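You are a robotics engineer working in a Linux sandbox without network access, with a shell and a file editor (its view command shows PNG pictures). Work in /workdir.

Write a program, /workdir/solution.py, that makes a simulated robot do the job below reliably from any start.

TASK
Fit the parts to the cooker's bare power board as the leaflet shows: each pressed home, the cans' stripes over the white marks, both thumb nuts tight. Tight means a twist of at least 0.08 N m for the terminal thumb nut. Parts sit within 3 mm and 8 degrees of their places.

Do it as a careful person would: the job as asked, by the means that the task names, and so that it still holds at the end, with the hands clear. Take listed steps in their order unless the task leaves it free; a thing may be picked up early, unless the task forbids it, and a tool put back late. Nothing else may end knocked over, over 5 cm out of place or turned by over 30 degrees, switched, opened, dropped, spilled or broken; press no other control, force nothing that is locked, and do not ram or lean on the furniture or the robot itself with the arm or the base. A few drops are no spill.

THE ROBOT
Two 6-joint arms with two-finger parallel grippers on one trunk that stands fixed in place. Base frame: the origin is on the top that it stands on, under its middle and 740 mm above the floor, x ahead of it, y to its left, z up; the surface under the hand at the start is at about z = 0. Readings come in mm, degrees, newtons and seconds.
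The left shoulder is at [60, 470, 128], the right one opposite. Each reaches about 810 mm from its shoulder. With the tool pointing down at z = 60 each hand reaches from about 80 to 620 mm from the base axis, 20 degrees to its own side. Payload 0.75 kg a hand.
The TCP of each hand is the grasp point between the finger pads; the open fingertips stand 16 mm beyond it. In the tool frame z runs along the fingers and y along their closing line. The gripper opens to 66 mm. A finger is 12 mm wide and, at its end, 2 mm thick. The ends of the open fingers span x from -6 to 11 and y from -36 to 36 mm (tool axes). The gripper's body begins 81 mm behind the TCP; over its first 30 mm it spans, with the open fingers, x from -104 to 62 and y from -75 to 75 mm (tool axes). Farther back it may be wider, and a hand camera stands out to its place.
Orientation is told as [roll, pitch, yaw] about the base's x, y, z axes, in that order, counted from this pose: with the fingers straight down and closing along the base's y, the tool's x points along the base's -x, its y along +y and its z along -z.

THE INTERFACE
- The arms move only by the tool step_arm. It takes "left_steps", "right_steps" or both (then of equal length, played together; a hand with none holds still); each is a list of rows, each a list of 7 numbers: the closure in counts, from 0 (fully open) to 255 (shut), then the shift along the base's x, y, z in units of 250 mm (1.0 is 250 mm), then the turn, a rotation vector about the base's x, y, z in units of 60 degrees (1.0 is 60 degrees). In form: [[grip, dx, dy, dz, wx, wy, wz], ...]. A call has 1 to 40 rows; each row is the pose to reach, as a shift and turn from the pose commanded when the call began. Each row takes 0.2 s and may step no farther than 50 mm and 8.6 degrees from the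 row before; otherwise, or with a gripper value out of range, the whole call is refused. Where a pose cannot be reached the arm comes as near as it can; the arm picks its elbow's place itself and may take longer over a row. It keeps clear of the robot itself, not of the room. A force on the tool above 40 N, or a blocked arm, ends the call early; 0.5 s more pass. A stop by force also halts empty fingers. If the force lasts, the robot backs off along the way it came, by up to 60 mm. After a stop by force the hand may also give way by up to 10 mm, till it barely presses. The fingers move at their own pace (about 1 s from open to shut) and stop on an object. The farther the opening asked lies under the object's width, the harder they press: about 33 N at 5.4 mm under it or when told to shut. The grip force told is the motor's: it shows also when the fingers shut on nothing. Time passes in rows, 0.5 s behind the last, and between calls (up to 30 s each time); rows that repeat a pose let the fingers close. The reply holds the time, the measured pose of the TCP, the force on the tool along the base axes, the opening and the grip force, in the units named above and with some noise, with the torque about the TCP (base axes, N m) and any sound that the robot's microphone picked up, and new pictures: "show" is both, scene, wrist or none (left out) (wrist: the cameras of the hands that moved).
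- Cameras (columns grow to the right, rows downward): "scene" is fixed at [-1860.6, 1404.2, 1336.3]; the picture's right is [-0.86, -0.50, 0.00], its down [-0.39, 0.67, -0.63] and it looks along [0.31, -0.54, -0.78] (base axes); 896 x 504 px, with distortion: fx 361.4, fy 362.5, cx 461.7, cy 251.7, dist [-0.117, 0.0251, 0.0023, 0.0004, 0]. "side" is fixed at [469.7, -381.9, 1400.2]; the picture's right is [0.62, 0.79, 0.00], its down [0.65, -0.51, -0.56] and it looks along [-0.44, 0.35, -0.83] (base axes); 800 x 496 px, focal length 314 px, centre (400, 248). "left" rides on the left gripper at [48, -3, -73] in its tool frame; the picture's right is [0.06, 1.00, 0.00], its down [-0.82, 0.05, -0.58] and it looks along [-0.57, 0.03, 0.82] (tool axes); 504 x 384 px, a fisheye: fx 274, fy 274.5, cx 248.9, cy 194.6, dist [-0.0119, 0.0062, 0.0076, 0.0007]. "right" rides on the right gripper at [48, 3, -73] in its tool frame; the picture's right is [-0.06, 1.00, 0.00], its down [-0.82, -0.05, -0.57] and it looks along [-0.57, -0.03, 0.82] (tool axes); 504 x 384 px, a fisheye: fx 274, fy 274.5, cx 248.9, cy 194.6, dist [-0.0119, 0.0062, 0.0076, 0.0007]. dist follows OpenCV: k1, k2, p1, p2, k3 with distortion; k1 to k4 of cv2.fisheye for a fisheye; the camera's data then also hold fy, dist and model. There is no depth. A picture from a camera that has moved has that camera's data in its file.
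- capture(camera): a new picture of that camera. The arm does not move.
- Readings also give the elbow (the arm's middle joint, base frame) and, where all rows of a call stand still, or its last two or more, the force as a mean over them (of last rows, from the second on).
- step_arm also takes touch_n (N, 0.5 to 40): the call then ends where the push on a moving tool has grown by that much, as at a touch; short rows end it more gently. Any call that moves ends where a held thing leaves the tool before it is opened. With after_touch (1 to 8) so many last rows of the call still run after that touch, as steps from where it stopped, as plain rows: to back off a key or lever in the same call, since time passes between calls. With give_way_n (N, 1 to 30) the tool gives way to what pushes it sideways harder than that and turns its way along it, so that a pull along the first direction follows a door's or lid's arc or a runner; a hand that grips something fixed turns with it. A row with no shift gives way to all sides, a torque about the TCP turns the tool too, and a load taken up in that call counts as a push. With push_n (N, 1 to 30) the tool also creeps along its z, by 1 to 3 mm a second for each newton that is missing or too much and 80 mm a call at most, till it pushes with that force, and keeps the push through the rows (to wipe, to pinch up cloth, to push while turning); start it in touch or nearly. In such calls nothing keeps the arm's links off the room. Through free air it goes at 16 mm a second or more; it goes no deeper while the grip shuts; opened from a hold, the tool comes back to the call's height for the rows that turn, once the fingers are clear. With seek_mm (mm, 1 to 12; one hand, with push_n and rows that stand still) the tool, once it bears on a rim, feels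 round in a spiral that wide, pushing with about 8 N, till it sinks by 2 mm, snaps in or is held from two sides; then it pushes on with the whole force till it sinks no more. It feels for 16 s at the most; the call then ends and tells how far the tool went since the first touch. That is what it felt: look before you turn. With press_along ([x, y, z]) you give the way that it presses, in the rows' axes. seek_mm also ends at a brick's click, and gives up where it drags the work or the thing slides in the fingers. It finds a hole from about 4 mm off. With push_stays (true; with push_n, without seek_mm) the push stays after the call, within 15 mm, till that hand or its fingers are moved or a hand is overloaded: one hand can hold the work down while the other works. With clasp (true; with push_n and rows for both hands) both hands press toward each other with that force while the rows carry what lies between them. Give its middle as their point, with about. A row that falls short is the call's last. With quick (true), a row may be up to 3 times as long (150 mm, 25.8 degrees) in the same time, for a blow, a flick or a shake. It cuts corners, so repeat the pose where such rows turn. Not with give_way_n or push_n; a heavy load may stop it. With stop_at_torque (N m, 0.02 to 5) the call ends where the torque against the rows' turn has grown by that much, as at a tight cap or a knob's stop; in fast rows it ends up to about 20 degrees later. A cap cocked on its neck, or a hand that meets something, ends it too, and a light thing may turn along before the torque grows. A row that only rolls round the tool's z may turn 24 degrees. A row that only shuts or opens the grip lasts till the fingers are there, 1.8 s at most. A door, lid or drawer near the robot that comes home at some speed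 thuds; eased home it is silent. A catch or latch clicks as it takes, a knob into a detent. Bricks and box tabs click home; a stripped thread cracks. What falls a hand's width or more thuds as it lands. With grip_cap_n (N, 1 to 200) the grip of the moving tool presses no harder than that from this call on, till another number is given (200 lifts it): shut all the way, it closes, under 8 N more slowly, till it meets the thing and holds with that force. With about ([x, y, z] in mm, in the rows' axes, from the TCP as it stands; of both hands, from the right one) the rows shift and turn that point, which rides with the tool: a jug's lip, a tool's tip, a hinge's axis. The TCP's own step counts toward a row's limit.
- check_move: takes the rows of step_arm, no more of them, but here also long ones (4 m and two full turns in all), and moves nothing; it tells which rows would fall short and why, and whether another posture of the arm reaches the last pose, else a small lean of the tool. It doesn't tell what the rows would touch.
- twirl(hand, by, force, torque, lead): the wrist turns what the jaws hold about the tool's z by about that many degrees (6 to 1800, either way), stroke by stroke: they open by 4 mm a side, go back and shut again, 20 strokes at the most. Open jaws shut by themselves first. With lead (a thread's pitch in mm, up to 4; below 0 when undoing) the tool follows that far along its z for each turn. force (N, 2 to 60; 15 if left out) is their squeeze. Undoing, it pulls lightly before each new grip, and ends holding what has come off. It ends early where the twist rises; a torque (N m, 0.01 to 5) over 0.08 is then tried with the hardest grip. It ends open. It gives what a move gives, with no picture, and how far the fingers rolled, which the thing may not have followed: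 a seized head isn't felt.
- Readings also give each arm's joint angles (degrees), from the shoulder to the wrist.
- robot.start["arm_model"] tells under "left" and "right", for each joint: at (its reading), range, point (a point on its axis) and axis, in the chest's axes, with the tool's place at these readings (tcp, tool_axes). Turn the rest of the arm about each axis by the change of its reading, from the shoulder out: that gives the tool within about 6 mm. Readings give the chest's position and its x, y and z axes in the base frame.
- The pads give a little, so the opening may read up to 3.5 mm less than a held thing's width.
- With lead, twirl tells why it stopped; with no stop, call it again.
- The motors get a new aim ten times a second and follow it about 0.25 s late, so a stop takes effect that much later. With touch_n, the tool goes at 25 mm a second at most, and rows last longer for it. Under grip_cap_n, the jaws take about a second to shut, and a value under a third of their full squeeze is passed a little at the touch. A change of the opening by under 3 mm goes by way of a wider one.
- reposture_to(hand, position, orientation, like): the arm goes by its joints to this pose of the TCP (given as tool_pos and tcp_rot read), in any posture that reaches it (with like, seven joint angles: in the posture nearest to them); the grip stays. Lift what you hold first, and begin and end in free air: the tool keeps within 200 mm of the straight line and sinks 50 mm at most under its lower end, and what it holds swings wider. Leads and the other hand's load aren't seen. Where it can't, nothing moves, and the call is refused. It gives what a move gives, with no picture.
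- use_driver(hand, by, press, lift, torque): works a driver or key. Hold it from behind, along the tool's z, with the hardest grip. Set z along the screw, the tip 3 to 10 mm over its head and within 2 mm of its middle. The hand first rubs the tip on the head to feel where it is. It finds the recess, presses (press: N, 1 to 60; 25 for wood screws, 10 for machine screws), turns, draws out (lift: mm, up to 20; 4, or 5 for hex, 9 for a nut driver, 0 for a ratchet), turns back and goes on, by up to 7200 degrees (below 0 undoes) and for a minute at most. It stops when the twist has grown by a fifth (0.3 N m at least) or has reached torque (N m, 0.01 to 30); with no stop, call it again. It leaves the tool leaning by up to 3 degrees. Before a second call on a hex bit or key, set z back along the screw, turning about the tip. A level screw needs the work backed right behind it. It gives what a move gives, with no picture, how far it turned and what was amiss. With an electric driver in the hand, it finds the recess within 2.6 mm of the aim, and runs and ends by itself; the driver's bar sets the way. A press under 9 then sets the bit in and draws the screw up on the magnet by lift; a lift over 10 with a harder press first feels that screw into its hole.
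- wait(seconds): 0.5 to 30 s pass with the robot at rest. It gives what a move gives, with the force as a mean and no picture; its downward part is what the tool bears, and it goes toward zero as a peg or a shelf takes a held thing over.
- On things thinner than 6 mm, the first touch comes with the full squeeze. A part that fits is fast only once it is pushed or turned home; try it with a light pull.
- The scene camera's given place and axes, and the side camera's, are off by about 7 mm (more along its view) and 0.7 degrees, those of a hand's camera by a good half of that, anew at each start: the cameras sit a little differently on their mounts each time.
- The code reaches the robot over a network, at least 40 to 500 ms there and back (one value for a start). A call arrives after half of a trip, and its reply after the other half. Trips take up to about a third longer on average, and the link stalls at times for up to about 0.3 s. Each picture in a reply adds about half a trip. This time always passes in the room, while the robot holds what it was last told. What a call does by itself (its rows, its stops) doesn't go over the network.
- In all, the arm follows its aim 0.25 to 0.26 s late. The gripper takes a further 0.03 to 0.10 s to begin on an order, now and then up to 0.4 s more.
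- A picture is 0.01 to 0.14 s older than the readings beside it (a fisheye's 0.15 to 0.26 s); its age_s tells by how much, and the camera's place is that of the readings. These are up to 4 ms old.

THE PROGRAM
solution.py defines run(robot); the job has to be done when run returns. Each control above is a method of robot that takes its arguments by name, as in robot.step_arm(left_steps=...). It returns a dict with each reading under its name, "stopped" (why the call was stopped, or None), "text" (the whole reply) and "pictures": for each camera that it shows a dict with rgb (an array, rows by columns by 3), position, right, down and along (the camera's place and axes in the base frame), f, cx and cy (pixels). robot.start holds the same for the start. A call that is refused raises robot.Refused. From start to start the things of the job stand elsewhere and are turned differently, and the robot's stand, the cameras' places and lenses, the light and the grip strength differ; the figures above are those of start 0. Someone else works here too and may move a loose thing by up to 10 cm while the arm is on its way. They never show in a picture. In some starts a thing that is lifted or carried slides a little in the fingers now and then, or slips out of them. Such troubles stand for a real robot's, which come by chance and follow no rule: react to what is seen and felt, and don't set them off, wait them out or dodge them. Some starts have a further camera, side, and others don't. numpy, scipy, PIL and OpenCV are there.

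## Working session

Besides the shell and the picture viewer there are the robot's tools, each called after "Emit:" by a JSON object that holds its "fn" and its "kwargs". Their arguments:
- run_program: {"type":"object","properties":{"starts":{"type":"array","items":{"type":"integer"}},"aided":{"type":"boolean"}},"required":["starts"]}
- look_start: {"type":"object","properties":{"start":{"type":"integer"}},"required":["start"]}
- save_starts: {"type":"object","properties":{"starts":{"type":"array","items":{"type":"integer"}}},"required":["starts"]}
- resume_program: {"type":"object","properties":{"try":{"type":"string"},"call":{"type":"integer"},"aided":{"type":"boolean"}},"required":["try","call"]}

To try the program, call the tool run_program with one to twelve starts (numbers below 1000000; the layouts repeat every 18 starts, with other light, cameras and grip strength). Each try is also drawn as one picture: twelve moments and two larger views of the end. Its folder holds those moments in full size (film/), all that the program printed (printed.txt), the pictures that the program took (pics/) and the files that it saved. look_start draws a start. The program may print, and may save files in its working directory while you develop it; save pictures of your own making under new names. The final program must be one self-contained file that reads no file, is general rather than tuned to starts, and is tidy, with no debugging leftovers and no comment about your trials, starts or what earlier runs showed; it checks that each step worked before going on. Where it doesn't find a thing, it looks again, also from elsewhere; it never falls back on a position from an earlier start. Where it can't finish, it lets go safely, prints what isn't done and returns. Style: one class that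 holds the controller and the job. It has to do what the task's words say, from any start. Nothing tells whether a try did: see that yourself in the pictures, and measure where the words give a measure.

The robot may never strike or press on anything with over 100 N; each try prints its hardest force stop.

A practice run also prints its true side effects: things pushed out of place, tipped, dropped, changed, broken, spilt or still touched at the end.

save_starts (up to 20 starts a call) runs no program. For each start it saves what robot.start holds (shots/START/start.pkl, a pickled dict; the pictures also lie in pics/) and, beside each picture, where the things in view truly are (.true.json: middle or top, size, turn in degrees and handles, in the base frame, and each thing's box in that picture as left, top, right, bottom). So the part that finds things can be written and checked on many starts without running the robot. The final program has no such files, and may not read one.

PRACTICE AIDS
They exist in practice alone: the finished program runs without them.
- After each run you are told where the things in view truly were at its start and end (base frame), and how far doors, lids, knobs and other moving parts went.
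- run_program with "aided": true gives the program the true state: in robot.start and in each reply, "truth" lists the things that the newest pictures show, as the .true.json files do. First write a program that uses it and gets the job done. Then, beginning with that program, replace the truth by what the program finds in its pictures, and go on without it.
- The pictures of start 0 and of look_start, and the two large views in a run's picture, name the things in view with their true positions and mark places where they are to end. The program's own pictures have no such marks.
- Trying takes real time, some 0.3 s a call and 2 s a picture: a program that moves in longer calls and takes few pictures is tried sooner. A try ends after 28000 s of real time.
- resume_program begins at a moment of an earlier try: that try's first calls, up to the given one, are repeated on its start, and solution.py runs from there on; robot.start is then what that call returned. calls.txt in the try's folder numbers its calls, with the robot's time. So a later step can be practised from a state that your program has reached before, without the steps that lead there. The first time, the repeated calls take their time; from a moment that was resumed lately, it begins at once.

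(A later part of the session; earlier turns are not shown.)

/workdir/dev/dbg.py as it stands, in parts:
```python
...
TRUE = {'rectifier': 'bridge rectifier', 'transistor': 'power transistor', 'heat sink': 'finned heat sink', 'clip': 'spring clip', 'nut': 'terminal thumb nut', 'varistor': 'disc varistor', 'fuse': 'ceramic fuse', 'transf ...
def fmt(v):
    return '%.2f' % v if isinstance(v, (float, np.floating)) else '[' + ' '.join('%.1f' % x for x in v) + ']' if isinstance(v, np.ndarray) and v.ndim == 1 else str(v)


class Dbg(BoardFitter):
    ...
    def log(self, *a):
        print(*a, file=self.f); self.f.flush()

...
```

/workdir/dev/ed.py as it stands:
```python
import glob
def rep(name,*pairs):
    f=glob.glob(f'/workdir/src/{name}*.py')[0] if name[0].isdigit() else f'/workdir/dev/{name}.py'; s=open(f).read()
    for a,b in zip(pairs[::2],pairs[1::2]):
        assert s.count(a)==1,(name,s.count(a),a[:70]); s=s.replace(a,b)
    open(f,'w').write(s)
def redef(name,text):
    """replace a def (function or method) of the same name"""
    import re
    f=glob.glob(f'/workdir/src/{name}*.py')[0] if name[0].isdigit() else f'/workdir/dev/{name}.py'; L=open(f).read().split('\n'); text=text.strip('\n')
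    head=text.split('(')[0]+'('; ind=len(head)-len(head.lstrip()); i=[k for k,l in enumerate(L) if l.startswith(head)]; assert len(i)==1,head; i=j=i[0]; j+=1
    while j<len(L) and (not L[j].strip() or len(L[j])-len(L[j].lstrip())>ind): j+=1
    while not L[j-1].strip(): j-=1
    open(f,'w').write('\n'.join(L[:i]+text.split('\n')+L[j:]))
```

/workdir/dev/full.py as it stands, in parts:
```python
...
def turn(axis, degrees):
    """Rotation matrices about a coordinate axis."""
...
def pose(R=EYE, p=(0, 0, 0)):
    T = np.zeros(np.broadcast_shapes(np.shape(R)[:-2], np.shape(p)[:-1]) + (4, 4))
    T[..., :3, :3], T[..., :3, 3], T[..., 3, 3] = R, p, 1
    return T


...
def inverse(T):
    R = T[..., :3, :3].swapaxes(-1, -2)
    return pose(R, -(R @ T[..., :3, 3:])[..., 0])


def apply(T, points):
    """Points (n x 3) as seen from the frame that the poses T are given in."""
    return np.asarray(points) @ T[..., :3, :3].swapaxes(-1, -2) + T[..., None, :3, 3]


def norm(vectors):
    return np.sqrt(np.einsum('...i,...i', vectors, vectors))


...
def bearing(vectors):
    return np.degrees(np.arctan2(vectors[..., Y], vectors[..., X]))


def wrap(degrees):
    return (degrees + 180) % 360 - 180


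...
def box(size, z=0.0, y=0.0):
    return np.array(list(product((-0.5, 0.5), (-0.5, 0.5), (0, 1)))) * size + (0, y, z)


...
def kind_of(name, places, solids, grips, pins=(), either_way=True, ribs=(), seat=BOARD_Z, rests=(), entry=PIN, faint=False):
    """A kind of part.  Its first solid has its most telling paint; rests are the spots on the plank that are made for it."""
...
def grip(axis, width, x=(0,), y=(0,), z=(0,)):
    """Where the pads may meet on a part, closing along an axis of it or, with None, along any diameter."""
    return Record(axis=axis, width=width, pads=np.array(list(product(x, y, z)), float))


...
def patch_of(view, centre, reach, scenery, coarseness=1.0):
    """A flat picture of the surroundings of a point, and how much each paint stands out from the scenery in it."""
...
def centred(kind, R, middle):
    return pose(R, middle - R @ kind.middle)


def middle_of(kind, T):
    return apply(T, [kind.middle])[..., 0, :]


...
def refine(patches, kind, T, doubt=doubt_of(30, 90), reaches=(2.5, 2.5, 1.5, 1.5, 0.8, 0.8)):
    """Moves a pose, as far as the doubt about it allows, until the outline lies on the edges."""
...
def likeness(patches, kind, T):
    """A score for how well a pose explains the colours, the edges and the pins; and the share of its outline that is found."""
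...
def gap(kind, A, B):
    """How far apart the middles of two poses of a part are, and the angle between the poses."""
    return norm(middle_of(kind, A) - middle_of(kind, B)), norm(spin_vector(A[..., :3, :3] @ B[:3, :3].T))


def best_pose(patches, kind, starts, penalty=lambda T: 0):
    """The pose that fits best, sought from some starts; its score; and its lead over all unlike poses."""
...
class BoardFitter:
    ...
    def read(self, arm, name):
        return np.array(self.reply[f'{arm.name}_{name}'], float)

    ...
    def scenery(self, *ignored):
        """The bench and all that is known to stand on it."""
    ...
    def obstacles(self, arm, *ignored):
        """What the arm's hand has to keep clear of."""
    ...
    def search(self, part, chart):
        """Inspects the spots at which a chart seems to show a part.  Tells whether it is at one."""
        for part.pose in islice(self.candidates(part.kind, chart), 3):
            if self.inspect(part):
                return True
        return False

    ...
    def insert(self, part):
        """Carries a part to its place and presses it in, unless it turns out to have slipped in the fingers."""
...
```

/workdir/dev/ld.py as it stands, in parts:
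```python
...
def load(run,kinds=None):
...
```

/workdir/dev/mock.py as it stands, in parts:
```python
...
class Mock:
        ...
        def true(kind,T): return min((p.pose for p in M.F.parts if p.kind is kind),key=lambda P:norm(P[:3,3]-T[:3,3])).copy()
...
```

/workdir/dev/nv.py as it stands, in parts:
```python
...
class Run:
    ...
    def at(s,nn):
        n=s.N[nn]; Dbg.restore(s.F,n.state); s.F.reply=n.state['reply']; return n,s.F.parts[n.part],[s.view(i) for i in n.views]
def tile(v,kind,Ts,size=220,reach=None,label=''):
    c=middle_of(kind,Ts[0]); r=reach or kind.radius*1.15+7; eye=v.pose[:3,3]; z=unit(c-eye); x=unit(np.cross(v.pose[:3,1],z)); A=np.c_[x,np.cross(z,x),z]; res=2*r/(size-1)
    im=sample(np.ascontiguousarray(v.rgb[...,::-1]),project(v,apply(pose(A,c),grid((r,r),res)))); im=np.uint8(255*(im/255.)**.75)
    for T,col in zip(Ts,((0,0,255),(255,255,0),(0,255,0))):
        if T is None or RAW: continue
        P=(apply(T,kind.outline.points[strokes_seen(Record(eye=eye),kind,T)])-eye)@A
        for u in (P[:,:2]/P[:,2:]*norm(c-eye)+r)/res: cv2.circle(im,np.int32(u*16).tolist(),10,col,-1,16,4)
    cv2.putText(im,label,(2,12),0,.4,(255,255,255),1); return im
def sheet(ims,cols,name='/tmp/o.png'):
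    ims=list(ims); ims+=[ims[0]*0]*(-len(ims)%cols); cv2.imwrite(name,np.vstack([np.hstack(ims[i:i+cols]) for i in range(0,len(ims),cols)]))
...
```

```bash
cd /workdir/dev; for s in 38 39 42; do f=../runs/019_start$s/log.txt; echo $s calls $(grep -c '^  #' $f) views $(grep -c '^  view' $f) $(grep '^  #' $f | tail -1 | cut -c1-30); done; grep '^  #' ../runs/019_start38/log.txt | awk '{print $4}' | awk -F/ '{print $(NF-1)"/"$NF}' | sort | uniq -c | sort -rn | head -20; ./L 19:39 351 420
```

```text
38 calls 1487 views 402 #1487 3623s l park/travel [3
39 calls 1388 views 383 #1388 3539s l park/travel [3
42 calls 1375 views 420 #1375 3423s r park/travel [3
    285 creep/settle
    194 close_views/travel
    120 press/push
    102 look_from/travel
    102 advance/tighten
     72 go/travel
     62 tighten/settle
     61 park/travel
     58 tighten/set_opening
     44 view/view
     44 pick/creep
     41 pick/slide
     34 withdraw/slide
     34 withdraw/set_opening
     32 take/set_opening
     32 hover/creep
     22 pick/set_opening
     22 hand_over/creep
     19 <genexpr>/travel
     18 insert/press
n351 #727 ==== buzzer t=2021 real=3318
n352 #730 again d[0.2 -0.9 0.3] r[-0.3 0.3 0.1] TRUE[0.8 6.3 -1.4] tilt 90 sc=90 sh=0.73
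n353 #730 misfit beside=227.89 above=-34.26 turned=89.94
n354 #730 chain LR 15 (w14 t120 p[0 0 2.5]) (w14 t0 p[0 0 7.5]) picktilt 30 
n355 #733 pregrasp d[-0.8 0.2 0.1] r[0 -0.2 0] TRUE[0 6.5 -1.3] tilt 90 sh=0.79 opening=21.00 room=[1.8 1.9 1.1 -0.9]
n356 #737 take off=[-0.1 -0.2 -0.6] opening=12.20 width=14.00
n357 #739 feel d[-0.1 0 0] r[1.3 0 0.3] TRUE[0 6.2 -2.1] tilt 90 sc=81 sh=0.84
n358 #739 chain LR 12.8 (w14 t119 p[0.1 -0.5 2.1]) (w14 t0 p[0 0 7.5]) 
n359 #744 examine d[3.2 3.6 -0.8] r[-0.1 2.9 -0.2] TRUE[2.1 2.9 -0.5] tilt 46 sc=36 lead=3.59 sh=0.72
n360 #758 take off=[0.7 1.3 -1] opening=12.60 width=14.00
n361 #761 feel d[0.5 0.2 -0.3] r[0 -2 0.1] TRUE[1.9 3.8 -1] tilt 37 sc=19 sh=0.70
n362 #761 chain R 0.9 (w14 t2 p[0.3 -0.2 8.8]) 
n364 #763 feel d[-0.2 -0.1 0.1] r[0.2 -0.6 0.2] TRUE[3.4 3.4 -1.6] tilt 8 sc=8 sh=0.77
n365 #763 hover miss=[1.9 -0.6 29.9]
n367 #766 feel d[0.1 0 -0.1] r[0.1 -0.6 0.1] TRUE[4.4 3.9 -0.6] tilt 8 sc=26 sh=0.72
n368 #766 hover miss=[0.3 0 1]
n369 #767 push force=3 off=[1.3 3 6.2] F=[4.7 11.3 16.7]
n370 #768 push force=8 off=[1.4 3.1 5.9] F=[2.9 10.4 15.6]
n371 #769 push force=13 off=[1.4 3.3 5.7] F=[1.1 2.7 14.7]
n373 #772 feel d[0 0 0] r[0 -3.8 0.4] TRUE[3.3 3.4 -1.6] tilt 6 sc=34 sh=0.70
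n374 #772 hover miss=[-0.8 -0.6 2.8]
n376 #776 feel d[0.1 0 -0.1] r[0 -2.4 0.3] TRUE[4.2 4.2 -2.3] tilt 4 sc=32 sh=0.78
n377 #776 hover miss=[0.4 -0.6 -0.4]
n379 #782 feel d[0 -0.1 0] r[0 -1 0.2] TRUE[3.7 3.6 -2.1] tilt 3 sc=22 sh=0.83
n380 #782 hover miss=[-0.2 0 0.3]
n381 #783 push force=3 off=[0.6 3.6 7.2] F=[1.5 7.5 16.9]
n382 #784 push force=8 off=[0.5 3.9 7.1] F=[1.1 4.9 16.6]
n383 #785 push force=13 off=[0.1 3.7 7.1] F=[0.4 3 18]
n385 #788 feel d[-0.1 0 0] r[0 -1.9 0.6] TRUE[3.1 3.6 -1.5] tilt 2 sc=30 sh=0.81
n386 #788 hover miss=[0.2 -1.9 0.9]
n388 #792 feel d[0 0 0] r[0 -0.9 0.3] TRUE[3.6 4.4 -1.4] tilt 1 sc=23 sh=0.84
n389 #792 hover miss=[-0.1 0.4 0.8]
n390 #793 push force=3 off=[0.5 2.5 7] F=[3.8 7.4 16.4]
n391 #794 push force=8 off=[0.4 2.4 7] F=[1.1 2.5 16.6]
n392 #795 push force=13 off=[0.3 2.3 6.9] F=[2.3 7.4 20.8]
n394 #798 feel d[0 0 0] r[0 -0.8 0.1] TRUE[3.9 3.5 -1.4] tilt 1 sc=23 sh=0.84
n395 #798 hover miss=[-0.3 4.1 0.8]
n397 #805 feel d[0 0.1 0] r[0.1 -0.4 1.8] TRUE[3.8 3.9 -0.7] tilt 1 sc=26 sh=0.88
n398 #805 hover miss=[0.8 -0.1 1.1]
n400 #810 feel d[0 0 0] r[0 -0.1 1.1] TRUE[3.7 4.1 -0.9] tilt 2 sc=27 sh=0.86
n401 #810 hover miss=[-0.2 0.6 1.3]
n402 #811 push force=3 off=[0.1 2.2 7.7] F=[-1.9 -2.4 11.5]
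n403 #812 push force=8 off=[-0.2 2.3 6.3] F=[1.6 5.5 17.7]
n404 #813 push force=13 off=[-0.5 2.4 6] F=[1.5 7.7 20.1]
n406 #816 feel d[-0.1 0 0.1] r[0 -1 1.5] TRUE[3.7 3 -1.2] tilt 1 sc=27 sh=0.82
n407 #816 hover miss=[1.9 -1.8 0.7]
n409 #825 feel d[0 0 0] r[0 -0.5 1.9] TRUE[3.3 3.8 -0.7] tilt 2 sc=28 sh=0.92
n410 #825 hover miss=[0 0.7 1.1]
n412 #828 feel d[0 -0.1 0] r[0 -0.1 0.8] TRUE[4.1 3.5 -0.6] tilt 2 sc=15 sh=0.84
n413 #828 hover miss=[0.3 -0.1 0.2]
n414 #829 push force=3 off=[1.4 2 7] F=[1.1 2.6 12.1]
n415 #830 push force=8 off=[1.4 2 6.9] F=[-0.9 -2.2 13.5]
n416 #831 push force=13 off=[1.2 1.7 6.8] F=[-1.9 -6.6 14.3]
n418 #834 feel d[0 0 0] r[-0.2 -1.6 1.8] TRUE[3.9 3.5 -0.6] tilt 0 sc=22 sh=0.86
n419 #834 hover miss=[-3.3 0.1 2.1]
```

```bash
cd /workdir/dev; python3 nv.py raw r16 s330 19:42 163 151 141.01 146 19:38 127 133 140; echo done
```

```text
done
```

View /tmp/o.png

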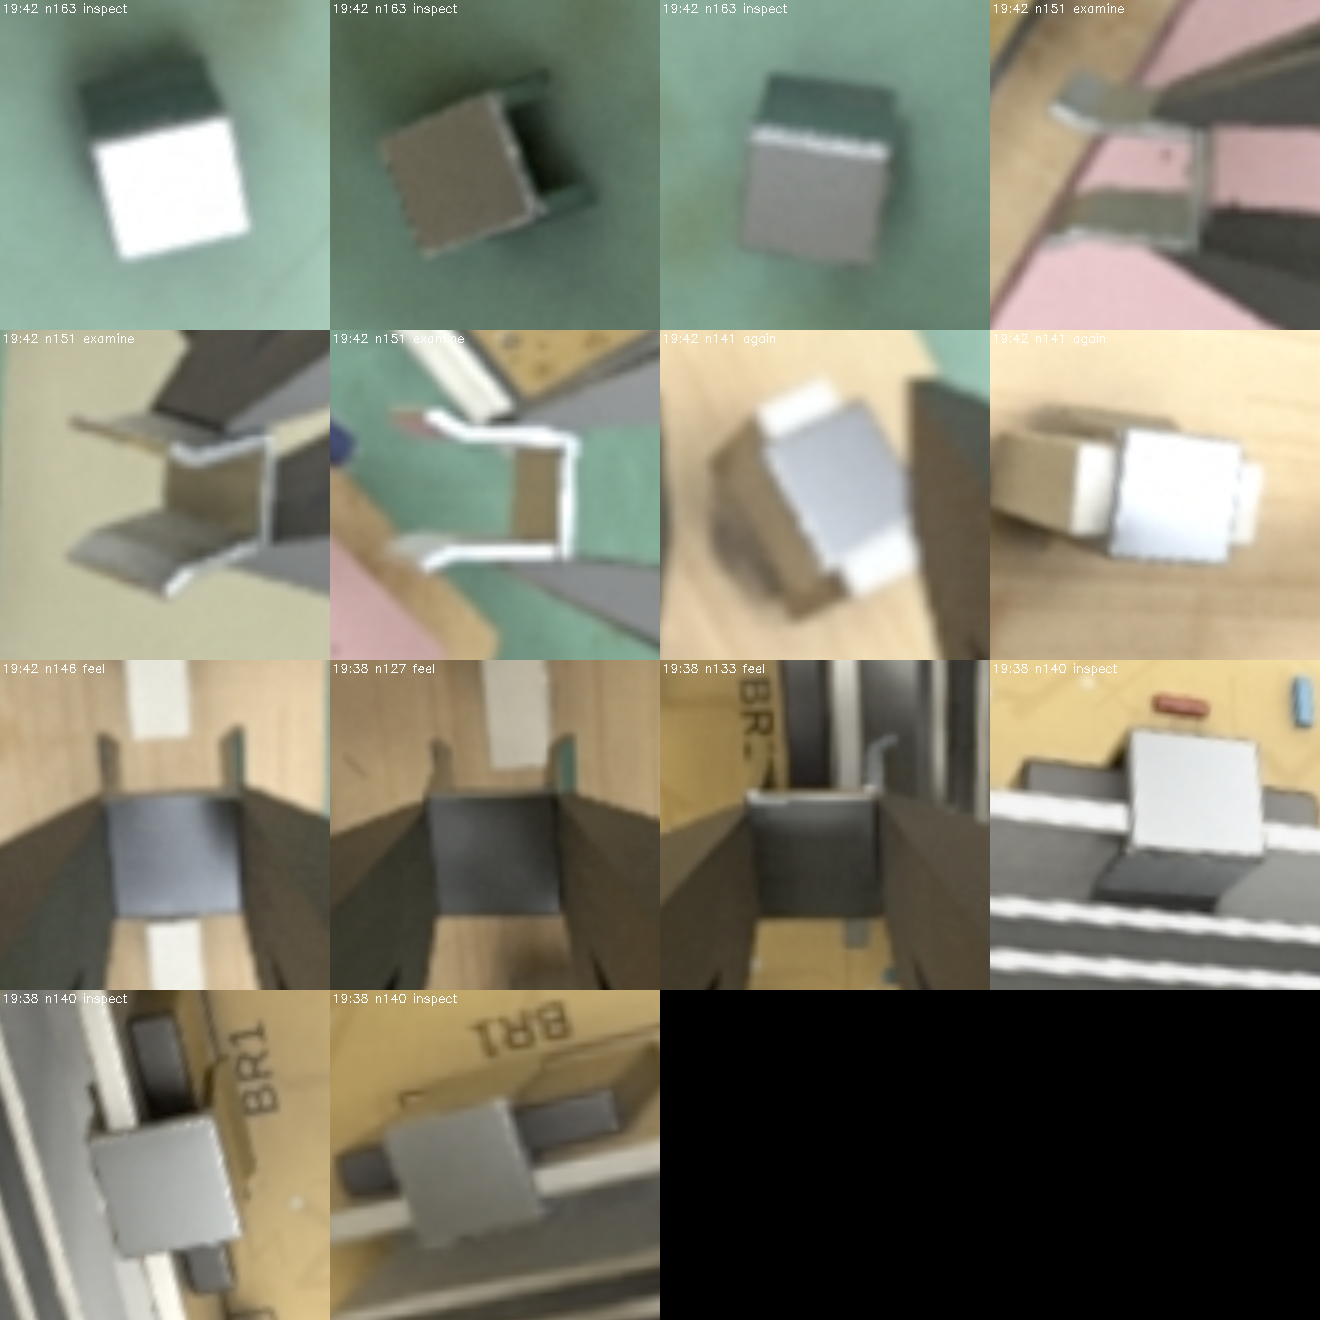

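```bash
cd /workdir/dev; grep -h -A12 '"spring clip"' ../shots/0/pics/*scene*.true.json | head -40 | tr -d ' \n' | cut -c1-400; echo; cat > t_clip.py <<'E'
from nv import *
def mk(L=12,W=12,t=1,H=15,fl=4,out=1.7):
    S=[('metal',box((L,W,t),H-t))]
    for s in (-1,1):
        S.append(('metal',box((L,t,H-fl-0.02),fl,s*(W-t)/2)))
        S.append(('metal',np.vstack([box((L,t,0),fl,s*(W-t)/2)[::2],box((L,t,0),0,s*((W-t)/2+out))[::2]])))
    return kind_of('clip',[],S,[grip(Y,12,z=(13,))],faint=True)
R=Run('19:42'); sets=[]
for nn in (151,156,163):
    n,p,V=R.at(nn); k=mk(); F=R.F
    T0=n.ref if n.ref is not None else n.T
    P=[patch_of(v,middle_of(p.kind,T0),30,F.obstacles(v.arm,p) if nn<160 else F.scenery(p)) for v in V]
    starts=[centred(k,Rr,middle_of(p.kind,n.T)) for Rr in n.T[:3,:3]@Rotation.create_group('O').as_matrix()]
    T,sc,lead=best_pose(P,k,starts); print(nn,sc,lead,likeness(P,k,T),T[2,2:], gap(k,T,T0)); sets.append([P,T,V])
par=dict(L=12,W=12,t=1,H=15,fl=4,out=1.7)
def ev(par):
    k=mk(**par); return np.mean([likeness(P,k,refine(P,k,T,reaches=(1.2,.8,.8,.6)))[1] for P,T,V in sets])
best=ev(par)
for st in (.6,.3,.15):
  for _ in range(2):
    for a in par:
        for d in (-st,st):
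            q=dict(par); q[a]+=d*(.4 if a=='t' else 1); e=ev(q)
            if e>best: best,par=e,q
  print(best,par)
k=mk(**par); sheet([tile(v,k,[refine(P,k,T)],330,16) for P,T,V in sets for v in V][:8],4)
E
timeout 500 python3 t_clip.py
```

```text
{"time_s":0.0,"things":[{"name":"powertransistor","centre":[178.0,-250.0,29.0],"size":[16.0,5.0,29.0],"yaw":-90.0,"tilt":0,"foot_top_z":[14.0,43.0]},{"name":"bridgerectifier","centre":[288.0,-190.0,29.0],"size":[30.0,5.0,29.0],"yaw":-90.0,"tilt":0,"foot_top_z":[14.0,43.0]},{"name":"finnedheatsink","centre":[161.0,297.0,20.0],"size":[76.0,30.0,31.0],"yaw":-141.0,"tilt":25,"foot_top_z":[-6.0,47.0],"

151 38.70334499999654 18.480504017345545 (np.float64(38.70334499999654), np.float64(0.6297475320938144)) [  0.6 199.7] (np.float64(2.6136979460871697), np.float64(20.991075396566025))
156 32.05194166535159 13.905887744635194 (np.float64(32.05194166535159), np.float64(0.5791582411606235)) [  0.5 200.4] (np.float64(3.1695922044018627), np.float64(100.96608130800934))
163 40.64424707891004 2.7824899683779165 (np.float64(40.64424707891004), np.float64(0.534522552102283)) [ 1.  -0.9] (np.float64(0.982342286240476), np.float64(178.72996750809895))
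0.615291265731516 {'L': 12.6, 'W': 12, 't': 0.52, 'H': 14.4, 'fl': 4, 'out': 1.1}
0.615291265731516 {'L': 12.6, 'W': 12, 't': 0.52, 'H': 14.4, 'fl': 4, 'out': 1.1}
0.615291265731516 {'L': 12.6, 'W': 12, 't': 0.52, 'H': 14.4, 'fl': 4, 'out': 1.1}
```

View /tmp/o.png

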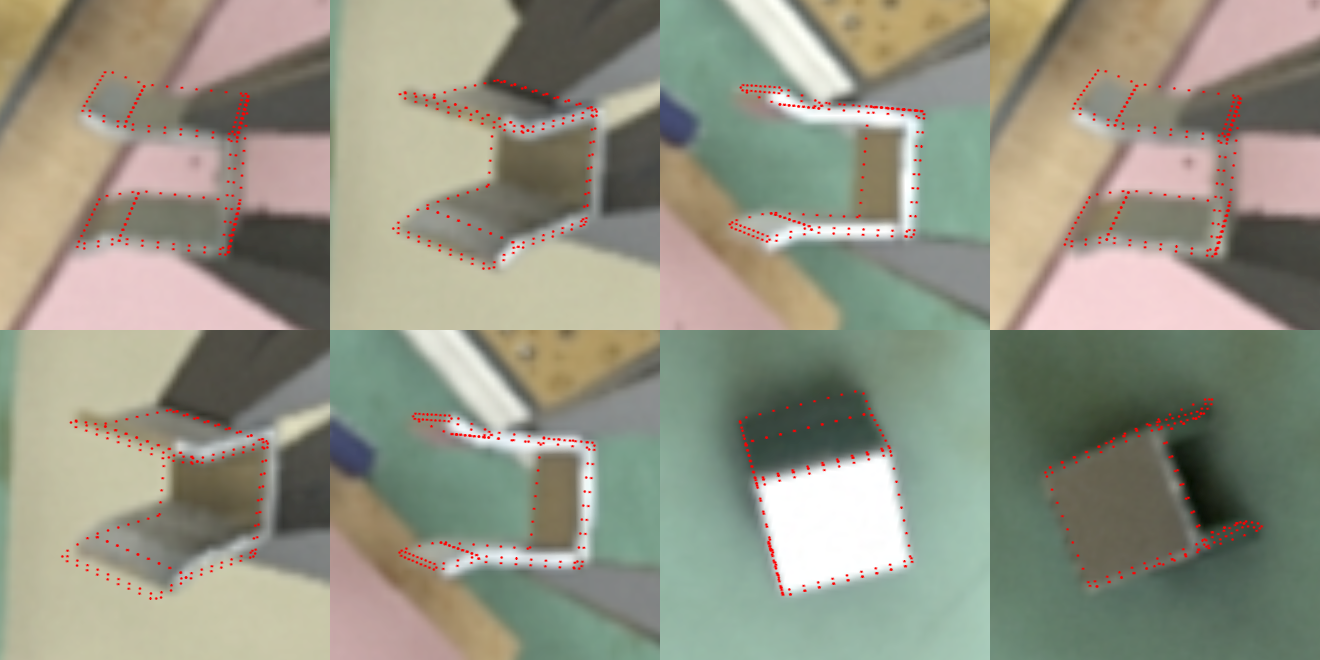

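```bash
cd /workdir/dev; python3 - <<'E'
import json,glob
seen=set()
for f in glob.glob('../shots/0/pics/*.true.json'):
    for t in json.load(open(f))['things']:
        if t['name'] not in seen: seen.add(t['name']); print(t['name'],t.get('size'),t.get('centre'),t.get('foot_top_z'))
E
./L 19:39 420 454 . 'anchor|hover|feel'; python3 nv.py r16 s260 19:39 352 355 357 359 361 367 379 412; echo
```

```text
power transistor [16.0, 5.0, 29.0] [178.0, -250.0, 29.0] [14.0, 43.0]
bridge rectifier [30.0, 5.0, 29.0] [288.0, -190.0, 29.0] [14.0, 43.0]
finned heat sink [76.0, 30.0, 31.0] [161.0, 297.0, 20.0] [-6.0, 47.0]
black box capacitor [36.0, 17.0, 34.0] [373.0, -355.0, 9.0] [0.0, 17.0]
blue box capacitor [36.0, 14.0, 32.0] [120.0, 218.0, 19.0] [12.0, 26.0]
ring choke [14.0, 32.0, 41.0] [282.0, -327.0, 13.0] [-3.0, 30.0]
yellow box capacitor [31.0, 13.0, 29.0] [130.0, -331.0, 13.0] [0.0, 26.0]
disc varistor [16.0, 5.0, 25.0] [233.0, 225.0, 27.0] [14.0, 39.0]
brown can capacitor [16.0, 16.0, 32.0] [444.0, 7.0, 8.0] [-3.0, 19.0]
blue can capacitor [13.0, 13.0, 27.0] [216.0, -149.0, 18.0] [9.0, 27.0]
round buzzer [14.0, 14.0, 17.0] [437.0, -121.0, 7.0] [-2.0, 16.0]
spring clip [13.0, 15.0, 15.0] [144.0, -35.0, 26.0] [19.0, 34.0]
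terminal thumb nut [16.0, 16.0, 11.0] [225.0, 191.0, 27.0] [21.0, 32.0]
n426 #849 push force=3 off=[1.1 2.4 6.6] F=[2.2 4.7 13.2]
n427 #850 push force=8 off=[1.3 2.8 6.4] F=[1.2 2.8 16.5]
n428 #851 push force=13 off=[1.2 2.7 6.3] F=[0.9 3.2 19.7]
n432 #858 inspect at[214 -9.6 49.7] up[0 -1 0] TRUE[3.5 3.6 -0.6] tilt 90 sc=78 sh=0.74 lead=12.26
n433 #858 misfit beside=11.99 above=6.97 turned=89.36
n434 #858 chain RL 16.3 (w14 t120 p[0 0 2.5]) (w14 t0 p[0 0 7.5]) picktilt 31 
n435 #860 pregrasp d[0.1 0.1 -0.6] r[0.1 0.4 0] TRUE[4.1 3.7 -0.5] tilt 90 sh=0.82 opening=28.00 room=[0.4 0.4 0.4 0.4]
n436 #867 take off=[0.5 0.3 -1.3] opening=12.40 width=14.00
n438 #869 chain RL 14.2 (w14 t121 p[-0.5 -1.3 2]) (w14 t0 p[0 0 7.5]) 
n439 #875 examine d[-0.4 1.2 2.7] r[1.3 -1.9 -5.7] TRUE[5.4 1.8 -2.3] tilt 36 sc=22 lead=3.44 sh=0.67
n440 #885 take off=[-0.5 0.3 -0.2] opening=12.40 width=14.00
n442 #888 chain L 0.2 (w14 t1 p[-0.6 0 7.7]) 
n449 #897 push force=3 off=[-0.2 -0.9 7] F=[0.1 0.6 9.9]
n450 #898 push force=8 off=[-0.2 -0.1 2.7] sounds=snap F=[1.3 -4.8 10.7]
n453 #904 sits d[-1 0.2 0.4] r[-0.5 0.4 0] TRUE[3.1 3.9 -0.6] tilt 3 sc=33 sh=0.85 flipped=33.99
n454 #904 ==== blue can t=2392 real=3985
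```

View /tmp/o.png

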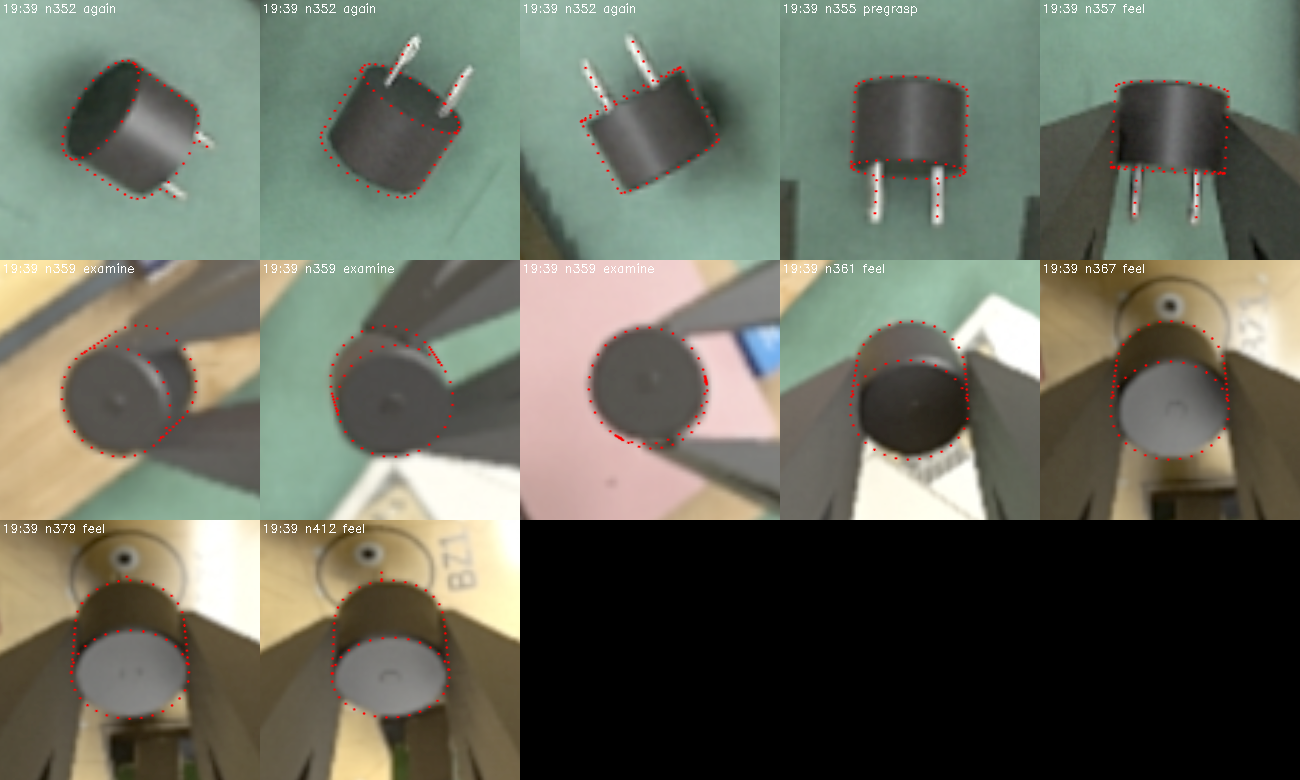

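```bash
cd /workdir/dev; cat > pe.py <<'E'
# true error at each press
from nv import *
import re
def presses(name):
    R=Run(name); txt=open(R.dir+'/log.txt').read(); last=None; out=[]; board=None
    for m in re.finditer(r'^n(\d+) #\d+ (\w+|====) (.*)',txt,flags=re.M):
        nn,w,rest=int(m[1]),m[2],m[3]
        if w=='feel': last=nn
        if w in('misfit','===='): last=None
        if w=='push':
            if 'force=3 ' in rest: out.append(dict(nn=nn,feel=last,offs=[],snd='')); last=None
            out[-1]['offs'].append(np.array(re.search(r'off=\[(.*?)\]',rest)[1].split(),float)); out[-1]['snd']+=re.search(r'sounds=(.*?) ?F=',rest)[1]
    return R,out
if __name__=='__main__':
  for name in sys.argv[2:]:
    R,out=presses(name)
    for o in out:
        if not o['feel']: continue
        n,p,V=R.at(o['feel'])
        if not re.search(sys.argv[1],p.kind.name): continue
        c=apply(n.T,[(p.kind.low+p.kind.high)/2])[0]; tr=V[0].truth or []
        ts=[t for t in tr if t['name']==TRUE.get(p.kind.name,p.kind.name+' capacitor')]; b=[t for t in tr if 'board' in t['name'] and 'holder' not in t['name']]
        s=''
        if ts and b:
            t=min(ts,key=lambda t:norm(c-t['centre'])); B=pose(turn(Z,bearing(R.F.board[:,X])),b[0]['centre']); e=apply(inverse(B),[t['centre']])[0][:2]-p.place[:2,3]
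            s='err%s yaw %.0f tilt %s'%(fmt(e),wrap(2*(t['yaw']-b[0]['yaw']))/2,t['tilt'])
        Rb=R.F.board[:3,:3]
        print(name,'n%d'%o['nn'],p.kind.name,p.holder.name[0],s,'first',fmt(o['offs'][0]@Rb),'last',fmt(o['offs'][-1]@Rb),len(o['offs']),o['snd'])
E
python3 pe.py 'can|buzzer' 19:38 19:39 19:40 19:42 19:44 19:45 19:47
```

```text
19:38 n429 buzzer r  first [0.8 0.3 5.1] last [0.8 0.5 2.6] 2 snap
19:38 n452 blue can r  first [-1.1 -0.2 5.2] last [0.5 0.2 -2.4] 5 snap
19:38 n489 blue can l err[0.3 4.2] yaw -1 tilt 179 first [0.0 -0.6 2.5] last [-0.3 -0.6 -1.3] 6 
19:38 n515 blue can l  first [1.9 -0.7 5.4] last [-0.6 -0.4 -1.4] 6 
19:38 n540 blue can l  first [0.4 -0.1 -0.2] last [0.6 0.0 -1.0] 2 snap
19:38 n566 brown can l  first [0.4 -0.2 4.6] last [-0.4 -0.1 -0.8] 3 snap
19:39 n369 buzzer r  first [-3.0 1.3 6.2] last [-3.3 1.3 5.7] 3 
19:39 n381 buzzer r  first [-3.6 0.5 7.2] last [-3.7 0.0 7.1] 3 
19:39 n390 buzzer r  first [-2.5 0.5 7.0] last [-2.3 0.3 6.9] 3 
19:39 n402 buzzer r  first [-2.2 0.1 7.7] last [-2.4 -0.5 6.0] 3 
19:39 n414 buzzer r  first [-2.0 1.4 7.0] last [-1.7 1.2 6.8] 3 
19:39 n426 buzzer r  first [-2.4 1.1 6.6] last [-2.7 1.2 6.3] 3 
19:39 n449 buzzer l  first [0.9 -0.2 7.0] last [0.1 -0.2 2.7] 2 snap
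19:39 n474 blue can r  first [-1.8 -1.0 6.6] last [-1.9 -0.7 6.4] 3 
19:39 n483 blue can r  first [-3.6 -0.9 6.5] last [-3.0 -0.5 5.2] 3 
19:39 n492 blue can r  first [-3.3 0.1 8.2] last [-3.4 0.0 8.1] 3 
19:39 n501 blue can r  first [-3.3 -1.5 7.7] last [-3.4 -1.9 7.2] 3 
19:39 n510 blue can r  first [-2.0 0.4 7.2] last [-2.1 0.2 6.9] 3 
19:39 n522 blue can r  first [-2.2 -0.1 7.0] last [-2.3 -0.3 6.9] 3 
19:39 n548 blue can l  first [-0.4 -0.1 3.5] last [-0.8 -0.1 -0.7] 3 snap
19:39 n572 blue can l  first [1.2 -0.1 2.6] last [0.3 0.0 -1.5] 3 snap
19:39 n602 brown can l  first [1.0 0.5 7.0] last [0.1 0.7 1.3] 3 snap
19:40 n578 buzzer r err[0.1 4.3] yaw -11 tilt 2 first [-1.4 0.6 4.3] last [0.1 -0.1 -2.6] 5 snap
19:40 n607 blue can l err[0.3 5.1] yaw 1 tilt 2 first [1.3 0.0 4.2] last [0.3 0.0 -1.3] 3 snap
19:40 n631 blue can r  first [-0.4 -0.0 3.6] last [0.1 -0.1 -1.2] 3 snap
19:40 n666 brown can r  first [-0.5 -0.5 6.4] last [-0.3 -0.9 5.6] 3 
19:40 n678 brown can r  first [-1.5 -0.8 7.3] last [-1.3 -0.9 7.2] 3 
19:40 n693 brown can r  first [-0.9 -0.0 7.0] last [-0.6 0.1 6.7] 3 
19:40 n705 brown can r  first [0.0 0.0 7.2] last [-0.9 -0.1 6.9] 3 
19:40 n714 brown can r  first [-0.5 -0.9 7.5] last [-0.5 -0.8 7.1] 3 
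19:40 n723 brown can r  first [-0.6 -0.6 7.1] last [-0.6 -0.6 6.8] 3 
19:40 n755 brown can l  first [1.6 0.0 6.6] last [1.7 0.4 5.8] 3 
19:40 n761 brown can l  first [1.4 0.9 7.4] last [2.0 0.9 6.1] 3 
19:40 n770 brown can l  first [2.2 0.3 8.0] last [2.5 -0.1 7.2] 3 
19:40 n785 brown can l  first [1.5 -0.3 6.7] last [2.2 -0.7 6.2] 3 
19:40 n794 brown can l  first [1.9 0.3 6.4] last [2.5 0.0 6.2] 3 
19:40 n803 brown can l  first [2.2 -0.5 5.8] last [2.5 -0.4 5.5] 3 
19:40 n825 brown can l  first [1.1 -0.1 5.9] last [0.1 0.1 -0.1] 3 snap
19:42 n377 buzzer r err[-0.9 5.4] yaw -8 tilt 2 first [-1.0 0.8 2.6] last [-0.4 0.4 -1.0] 3 snap
19:42 n404 blue can r err[-0.6 5.1] yaw 9 tilt 1 first [-3.4 0.9 7.7] last [-3.7 0.6 7.2] 3 
19:42 n413 blue can r err[-0.6 5.1] yaw 12 tilt 2 first [-4.1 -0.2 4.6] last [0.0 -0.4 -2.4] 6 snap
19:42 n440 blue can l  first [1.6 0.0 4.1] last [0.3 0.2 -1.8] 4 snap
19:42 n468 brown can l  first [1.3 1.2 5.9] last [1.2 0.7 5.6] 3 
19:42 n480 brown can l  first [0.9 1.1 7.2] last [0.8 0.9 6.6] 3 
19:42 n489 brown can l  first [1.3 0.7 7.5] last [1.5 0.7 7.3] 3 
19:42 n498 brown can l  first [1.6 0.6 7.6] last [2.1 0.7 7.4] 3 
19:42 n510 brown can l  first [1.7 1.3 6.7] last [1.8 1.6 6.2] 3 
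19:42 n519 brown can l  first [2.6 -0.1 6.6] last [2.7 -0.1 6.4] 3 
19:42 n542 brown can l  first [0.2 0.2 4.5] last [-0.4 0.1 -0.4] 3 snap
19:44 n585 buzzer r  first [-1.4 0.9 5.3] last [-0.3 1.0 -0.5] 3 snap
19:44 n612 blue can l  first [-0.5 0.1 5.4] last [-1.3 0.1 1.0] 2 snap
19:44 n695 brown can r  first [-1.0 -1.0 6.3] last [-0.7 -1.1 6.0] 3 
19:44 n707 brown can r err[-0.3 4.6] yaw 21 tilt 1 first [-2.0 -0.5 7.1] last [-2.0 -0.4 7.1] 3 
19:44 n716 brown can r err[-2.3 5.6] yaw 22 tilt 1 first [-2.2 -0.3 6.9] last [-2.2 -0.3 6.8] 3 
19:44 n728 brown can r err[1.7 4.5] yaw 20 tilt 1 first [-1.4 -0.6 6.7] last [-1.1 -0.8 6.5] 3 
19:44 n737 brown can r err[-1.3 3.6] yaw 17 tilt 1 first [-1.0 1.0 6.8] last [-1.4 1.0 6.6] 3 
19:44 n746 brown can r err[0.8 6.5] yaw 17 tilt 1 first [-1.8 0.8 6.1] last [-1.7 0.5 5.9] 3 
19:44 n765 brown can l err[-0.3 5.6] yaw 6 tilt 0 first [0.7 0.1 6.4] last [1.1 -0.2 4.8] 3 
19:44 n780 brown can l err[-2.3 4.6] yaw 9 tilt 7 first [2.7 0.5 6.4] last [2.9 0.4 6.1] 3 
19:44 n789 brown can l err[-4.3 4.6] yaw 12 tilt 6 first [2.0 -0.0 7.6] last [2.0 0.1 7.4] 3 
19:44 n801 brown can l  first [-1.0 -0.5 7.2] last [-0.3 -0.5 7.1] 3 
19:44 n813 brown can l  first [1.3 -0.0 7.6] last [2.1 -0.2 7.3] 3 
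19:44 n825 brown can l  first [1.4 0.1 7.6] last [1.3 0.3 7.3] 3 
19:44 n844 brown can l  first [1.7 -0.1 6.1] last [2.2 -0.0 5.9] 3 
19:44 n853 brown can l  first [1.3 0.2 7.1] last [1.8 0.2 6.8] 3 
19:44 n862 brown can l  first [-0.6 0.7 7.4] last [-0.1 0.5 7.1] 3 
19:44 n871 brown can l  first [2.0 0.3 1.8] last [1.7 -0.1 0.1] 2 snap
19:45 n508 buzzer l  first [0.1 0.8 7.0] last [0.3 0.8 4.8] 3 
19:45 n514 buzzer l  first [1.1 0.1 7.9] last [1.3 -0.0 6.6] 3 
19:45 n523 buzzer l  first [0.9 1.1 7.3] last [1.0 1.3 6.3] 3 
19:45 n538 buzzer l  first [1.5 1.1 7.4] last [1.9 1.1 6.5] 3 
19:45 n550 buzzer l  first [1.1 -0.0 7.3] last [2.1 0.5 5.8] 3 
19:45 n559 buzzer l  first [1.4 0.4 7.1] last [1.8 0.3 5.7] 3 
19:45 n584 buzzer r  first [-0.2 1.7 6.2] last [1.2 1.9 -0.6] 6 
19:45 n661 blue can r  first [-0.3 0.1 3.1] last [-0.4 0.1 -1.1] 4 snap
19:45 n692 blue can r  first [-0.9 -0.2 5.0] last [-0.2 0.2 -0.9] 3 snap
19:45 n722 brown can l  first [1.7 0.2 4.5] last [0.8 -0.1 -0.5] 3 snap
19:47 n415 buzzer r err[-2.5 0.5] yaw -9 tilt 1 first [-0.9 0.2 6.1] last [0.6 0.3 -1.5] 3 snap
19:47 n441 blue can r  first [-4.2 0.4 8.0] last [-2.9 0.3 6.3] 3 
19:47 n447 blue can r  first [-3.0 -0.6 6.9] last [-2.2 -0.5 5.4] 3 
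19:47 n456 blue can r  first [-1.3 0.2 8.2] last [-1.6 0.3 7.7] 3 
19:47 n465 blue can r  first [-3.8 -0.0 6.4] last [-3.5 0.1 6.0] 3 
19:47 n477 blue can r  first [-1.7 1.1 6.6] last [-1.5 0.8 6.0] 3 
19:47 n486 blue can r  first [-1.8 0.5 5.8] last [-1.9 0.6 5.6] 3 
19:47 n509 blue can l  first [1.6 1.2 6.6] last [1.8 1.0 5.7] 3 
19:47 n518 blue can l  first [1.8 0.9 6.7] last [2.0 1.0 6.0] 3 
19:47 n530 blue can l  first [1.5 0.7 7.0] last [1.8 0.8 6.7] 3 
19:47 n542 blue can l  first [1.1 -0.6 3.5] last [0.6 -0.3 -1.8] 3 snap
19:47 n633 brown can l  first [0.7 0.8 5.8] last [0.4 0.8 0.4] 2 snap
```

```bash
cd /workdir/dev; python3 - <<'E'
import sys; sys.path.insert(0,'.')
from ed import *
rep('pe',"""        if ts and b:
            t=min(ts,key=lambda t:norm(c-t['centre'])); B=pose(turn(Z,bearing(R.F.board[:,X])),b[0]['centre']); e=apply(inverse(B),[t['centre']])[0][:2]-p.place[:2,3]
            s='err%s yaw %.0f tilt %s'%(fmt(e),wrap(2*(t['yaw']-b[0]['yaw']))/2,t['tilt'])""","""        if ts:
            t=min(ts,key=lambda t:norm(c-t['centre'])); e=(t['centre']-c)@R.F.board[:3,:3]
            s='e%s yaw %.0f tilt %s'%(np.round(e).astype(int),wrap(2*(t['yaw']-bearing(R.F.board[:,X])))/2,t['tilt'])""","""print(name,'n%d'%o['nn'],p.kind.name,p.holder.name[0],s,'first',fmt(o['offs'][0]@Rb),'last',fmt(o['offs'][-1]@Rb),len(o['offs']),o['snd'])""","""print(name[3:],'n%d'%o['nn'],p.kind.name,p.holder.name[0],s,'x%.0f'%(o['offs'][0]@Rb)[0],'z%.0f'%o['offs'][-1][2],o['snd'])""")
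E
python3 pe.py 'can|buzzer' 19:38 19:39 19:40 19:42 19:44 19:45 19:47 | awk '{k=$1$3$4$5; c[k]++; if (c[k]<=2 || /snap/) print}'
```

```text
38 n429 buzzer r e[ 0  1 -3] yaw 1 tilt 5 x1 z3 snap
38 n452 blue can r e[1 2 1] yaw 10 tilt 1 x-1 z-2 snap
38 n489 blue can l e[0 1 7] yaw -1 tilt 179 x0 z-1 
38 n515 blue can l e[-1  2  1] yaw -29 tilt 2 x2 z-1 
38 n540 blue can l e[0 1 0] yaw -1 tilt 2 x0 z-1 snap
38 n566 brown can l e[-1  1  0] yaw -0 tilt 1 x0 z-1 snap
39 n369 buzzer r e[-4  4 -1] yaw 13 tilt 8 x-3 z6 
39 n381 buzzer r e[-4  4 -2] yaw 14 tilt 3 x-4 z7 
39 n449 buzzer l e[-1  4 -3] yaw 3 tilt 2 x1 z3 snap
39 n474 blue can r e[-3  3 -1] yaw 29 tilt 2 x-2 z6 
39 n483 blue can r e[-3  3 -2] yaw 29 tilt 2 x-4 z5 
39 n548 blue can l e[-3  4  0] yaw -0 tilt 4 x-0 z-1 snap
39 n572 blue can l e[-3  4  1] yaw -0 tilt 2 x1 z-2 snap
39 n602 brown can l e[-4  2 -2] yaw -2 tilt 1 x1 z1 snap
40 n578 buzzer r e[-2 -1  0] yaw -11 tilt 2 x-1 z-3 snap
40 n607 blue can l e[-2 -1  1] yaw 1 tilt 2 x1 z-1 snap
40 n631 blue can r e[-3 -1  1] yaw 1 tilt 2 x-0 z-1 snap
40 n666 brown can r e[-3 -2  0] yaw -7 tilt 1 x-0 z6 
40 n678 brown can r e[-2 -2 -1] yaw -8 tilt 4 x-1 z7 
40 n755 brown can l e[-1 -2  0] yaw 8 tilt 1 x2 z6 
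40 n761 brown can l e[-2 -2 -1] yaw 6 tilt 3 x1 z6 
40 n825 brown can l e[-1 -1  0] yaw -2 tilt 2 x1 z-0 snap
42 n377 buzzer r e[2 8 1] yaw -7 tilt 2 x-1 z-1 snap
42 n404 blue can r e[ 1  7 -1] yaw 10 tilt 1 x-3 z7 
42 n413 blue can r e[1 7 0] yaw 13 tilt 2 x-4 z-2 snap
42 n440 blue can l e[1 7 2] yaw -1 tilt 1 x2 z-2 snap
42 n468 brown can l e[2 7 0] yaw 14 tilt 1 x1 z6 
42 n480 brown can l e[ 2  7 -1] yaw 15 tilt 0 x1 z7 
42 n542 brown can l e[2 7 1] yaw -0 tilt 1 x0 z-0 snap
44 n585 buzzer r e[4 0 2] yaw 1 tilt 2 x-1 z-0 snap
44 n612 blue can l e[4 2 1] yaw -2 tilt 3 x-0 z1 snap
44 n695 brown can r e[4 3 2] yaw 14 tilt 1 x-1 z6 
44 n707 brown can r e[3 2 1] yaw 20 tilt 1 x-2 z7 
44 n765 brown can l e[4 3 2] yaw 5 tilt 0 x1 z5 
44 n780 brown can l e[3 3 1] yaw 8 tilt 7 x3 z6 
44 n871 brown can l e[5 2 0] yaw -3 tilt 2 x2 z0 snap
45 n508 buzzer l e[1 6 0] yaw 5 tilt 1 x0 z5 
45 n514 buzzer l e[ 0  7 -2] yaw 3 tilt 2 x1 z7 
45 n523 buzzer l e[ 0  7 -2] yaw 3 tilt 1 x1 z6 
45 n559 buzzer l e[1 6 0] yaw 10 tilt 4 x1 z6 
45 n584 buzzer r e[1 5 0] yaw -1 tilt 2 x-0 z-1 
45 n661 blue can r e[0 6 0] yaw -1 tilt 1 x-0 z-1 snap
45 n692 blue can r e[0 6 0] yaw -0 tilt 2 x-1 z-1 snap
45 n722 brown can l e[1 6 0] yaw -5 tilt 2 x2 z-0 snap
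47 n415 buzzer r e[-2 -1  2] yaw -7 tilt 1 x-1 z-2 snap
47 n441 blue can r e[-2 -2 -2] yaw -16 tilt 2 x-4 z6 
47 n447 blue can r e[-2 -1  0] yaw -18 tilt 1 x-3 z5 
47 n509 blue can l e[-1 -1  1] yaw 1 tilt 2 x2 z6 
47 n518 blue can l e[-1 -1  1] yaw 0 tilt 1 x2 z6 
47 n542 blue can l e[ 0 -1  1] yaw 1 tilt 3 x1 z-2 snap
47 n633 brown can l e[-1 -2  0] yaw 2 tilt 1 x1 z0 snap
```

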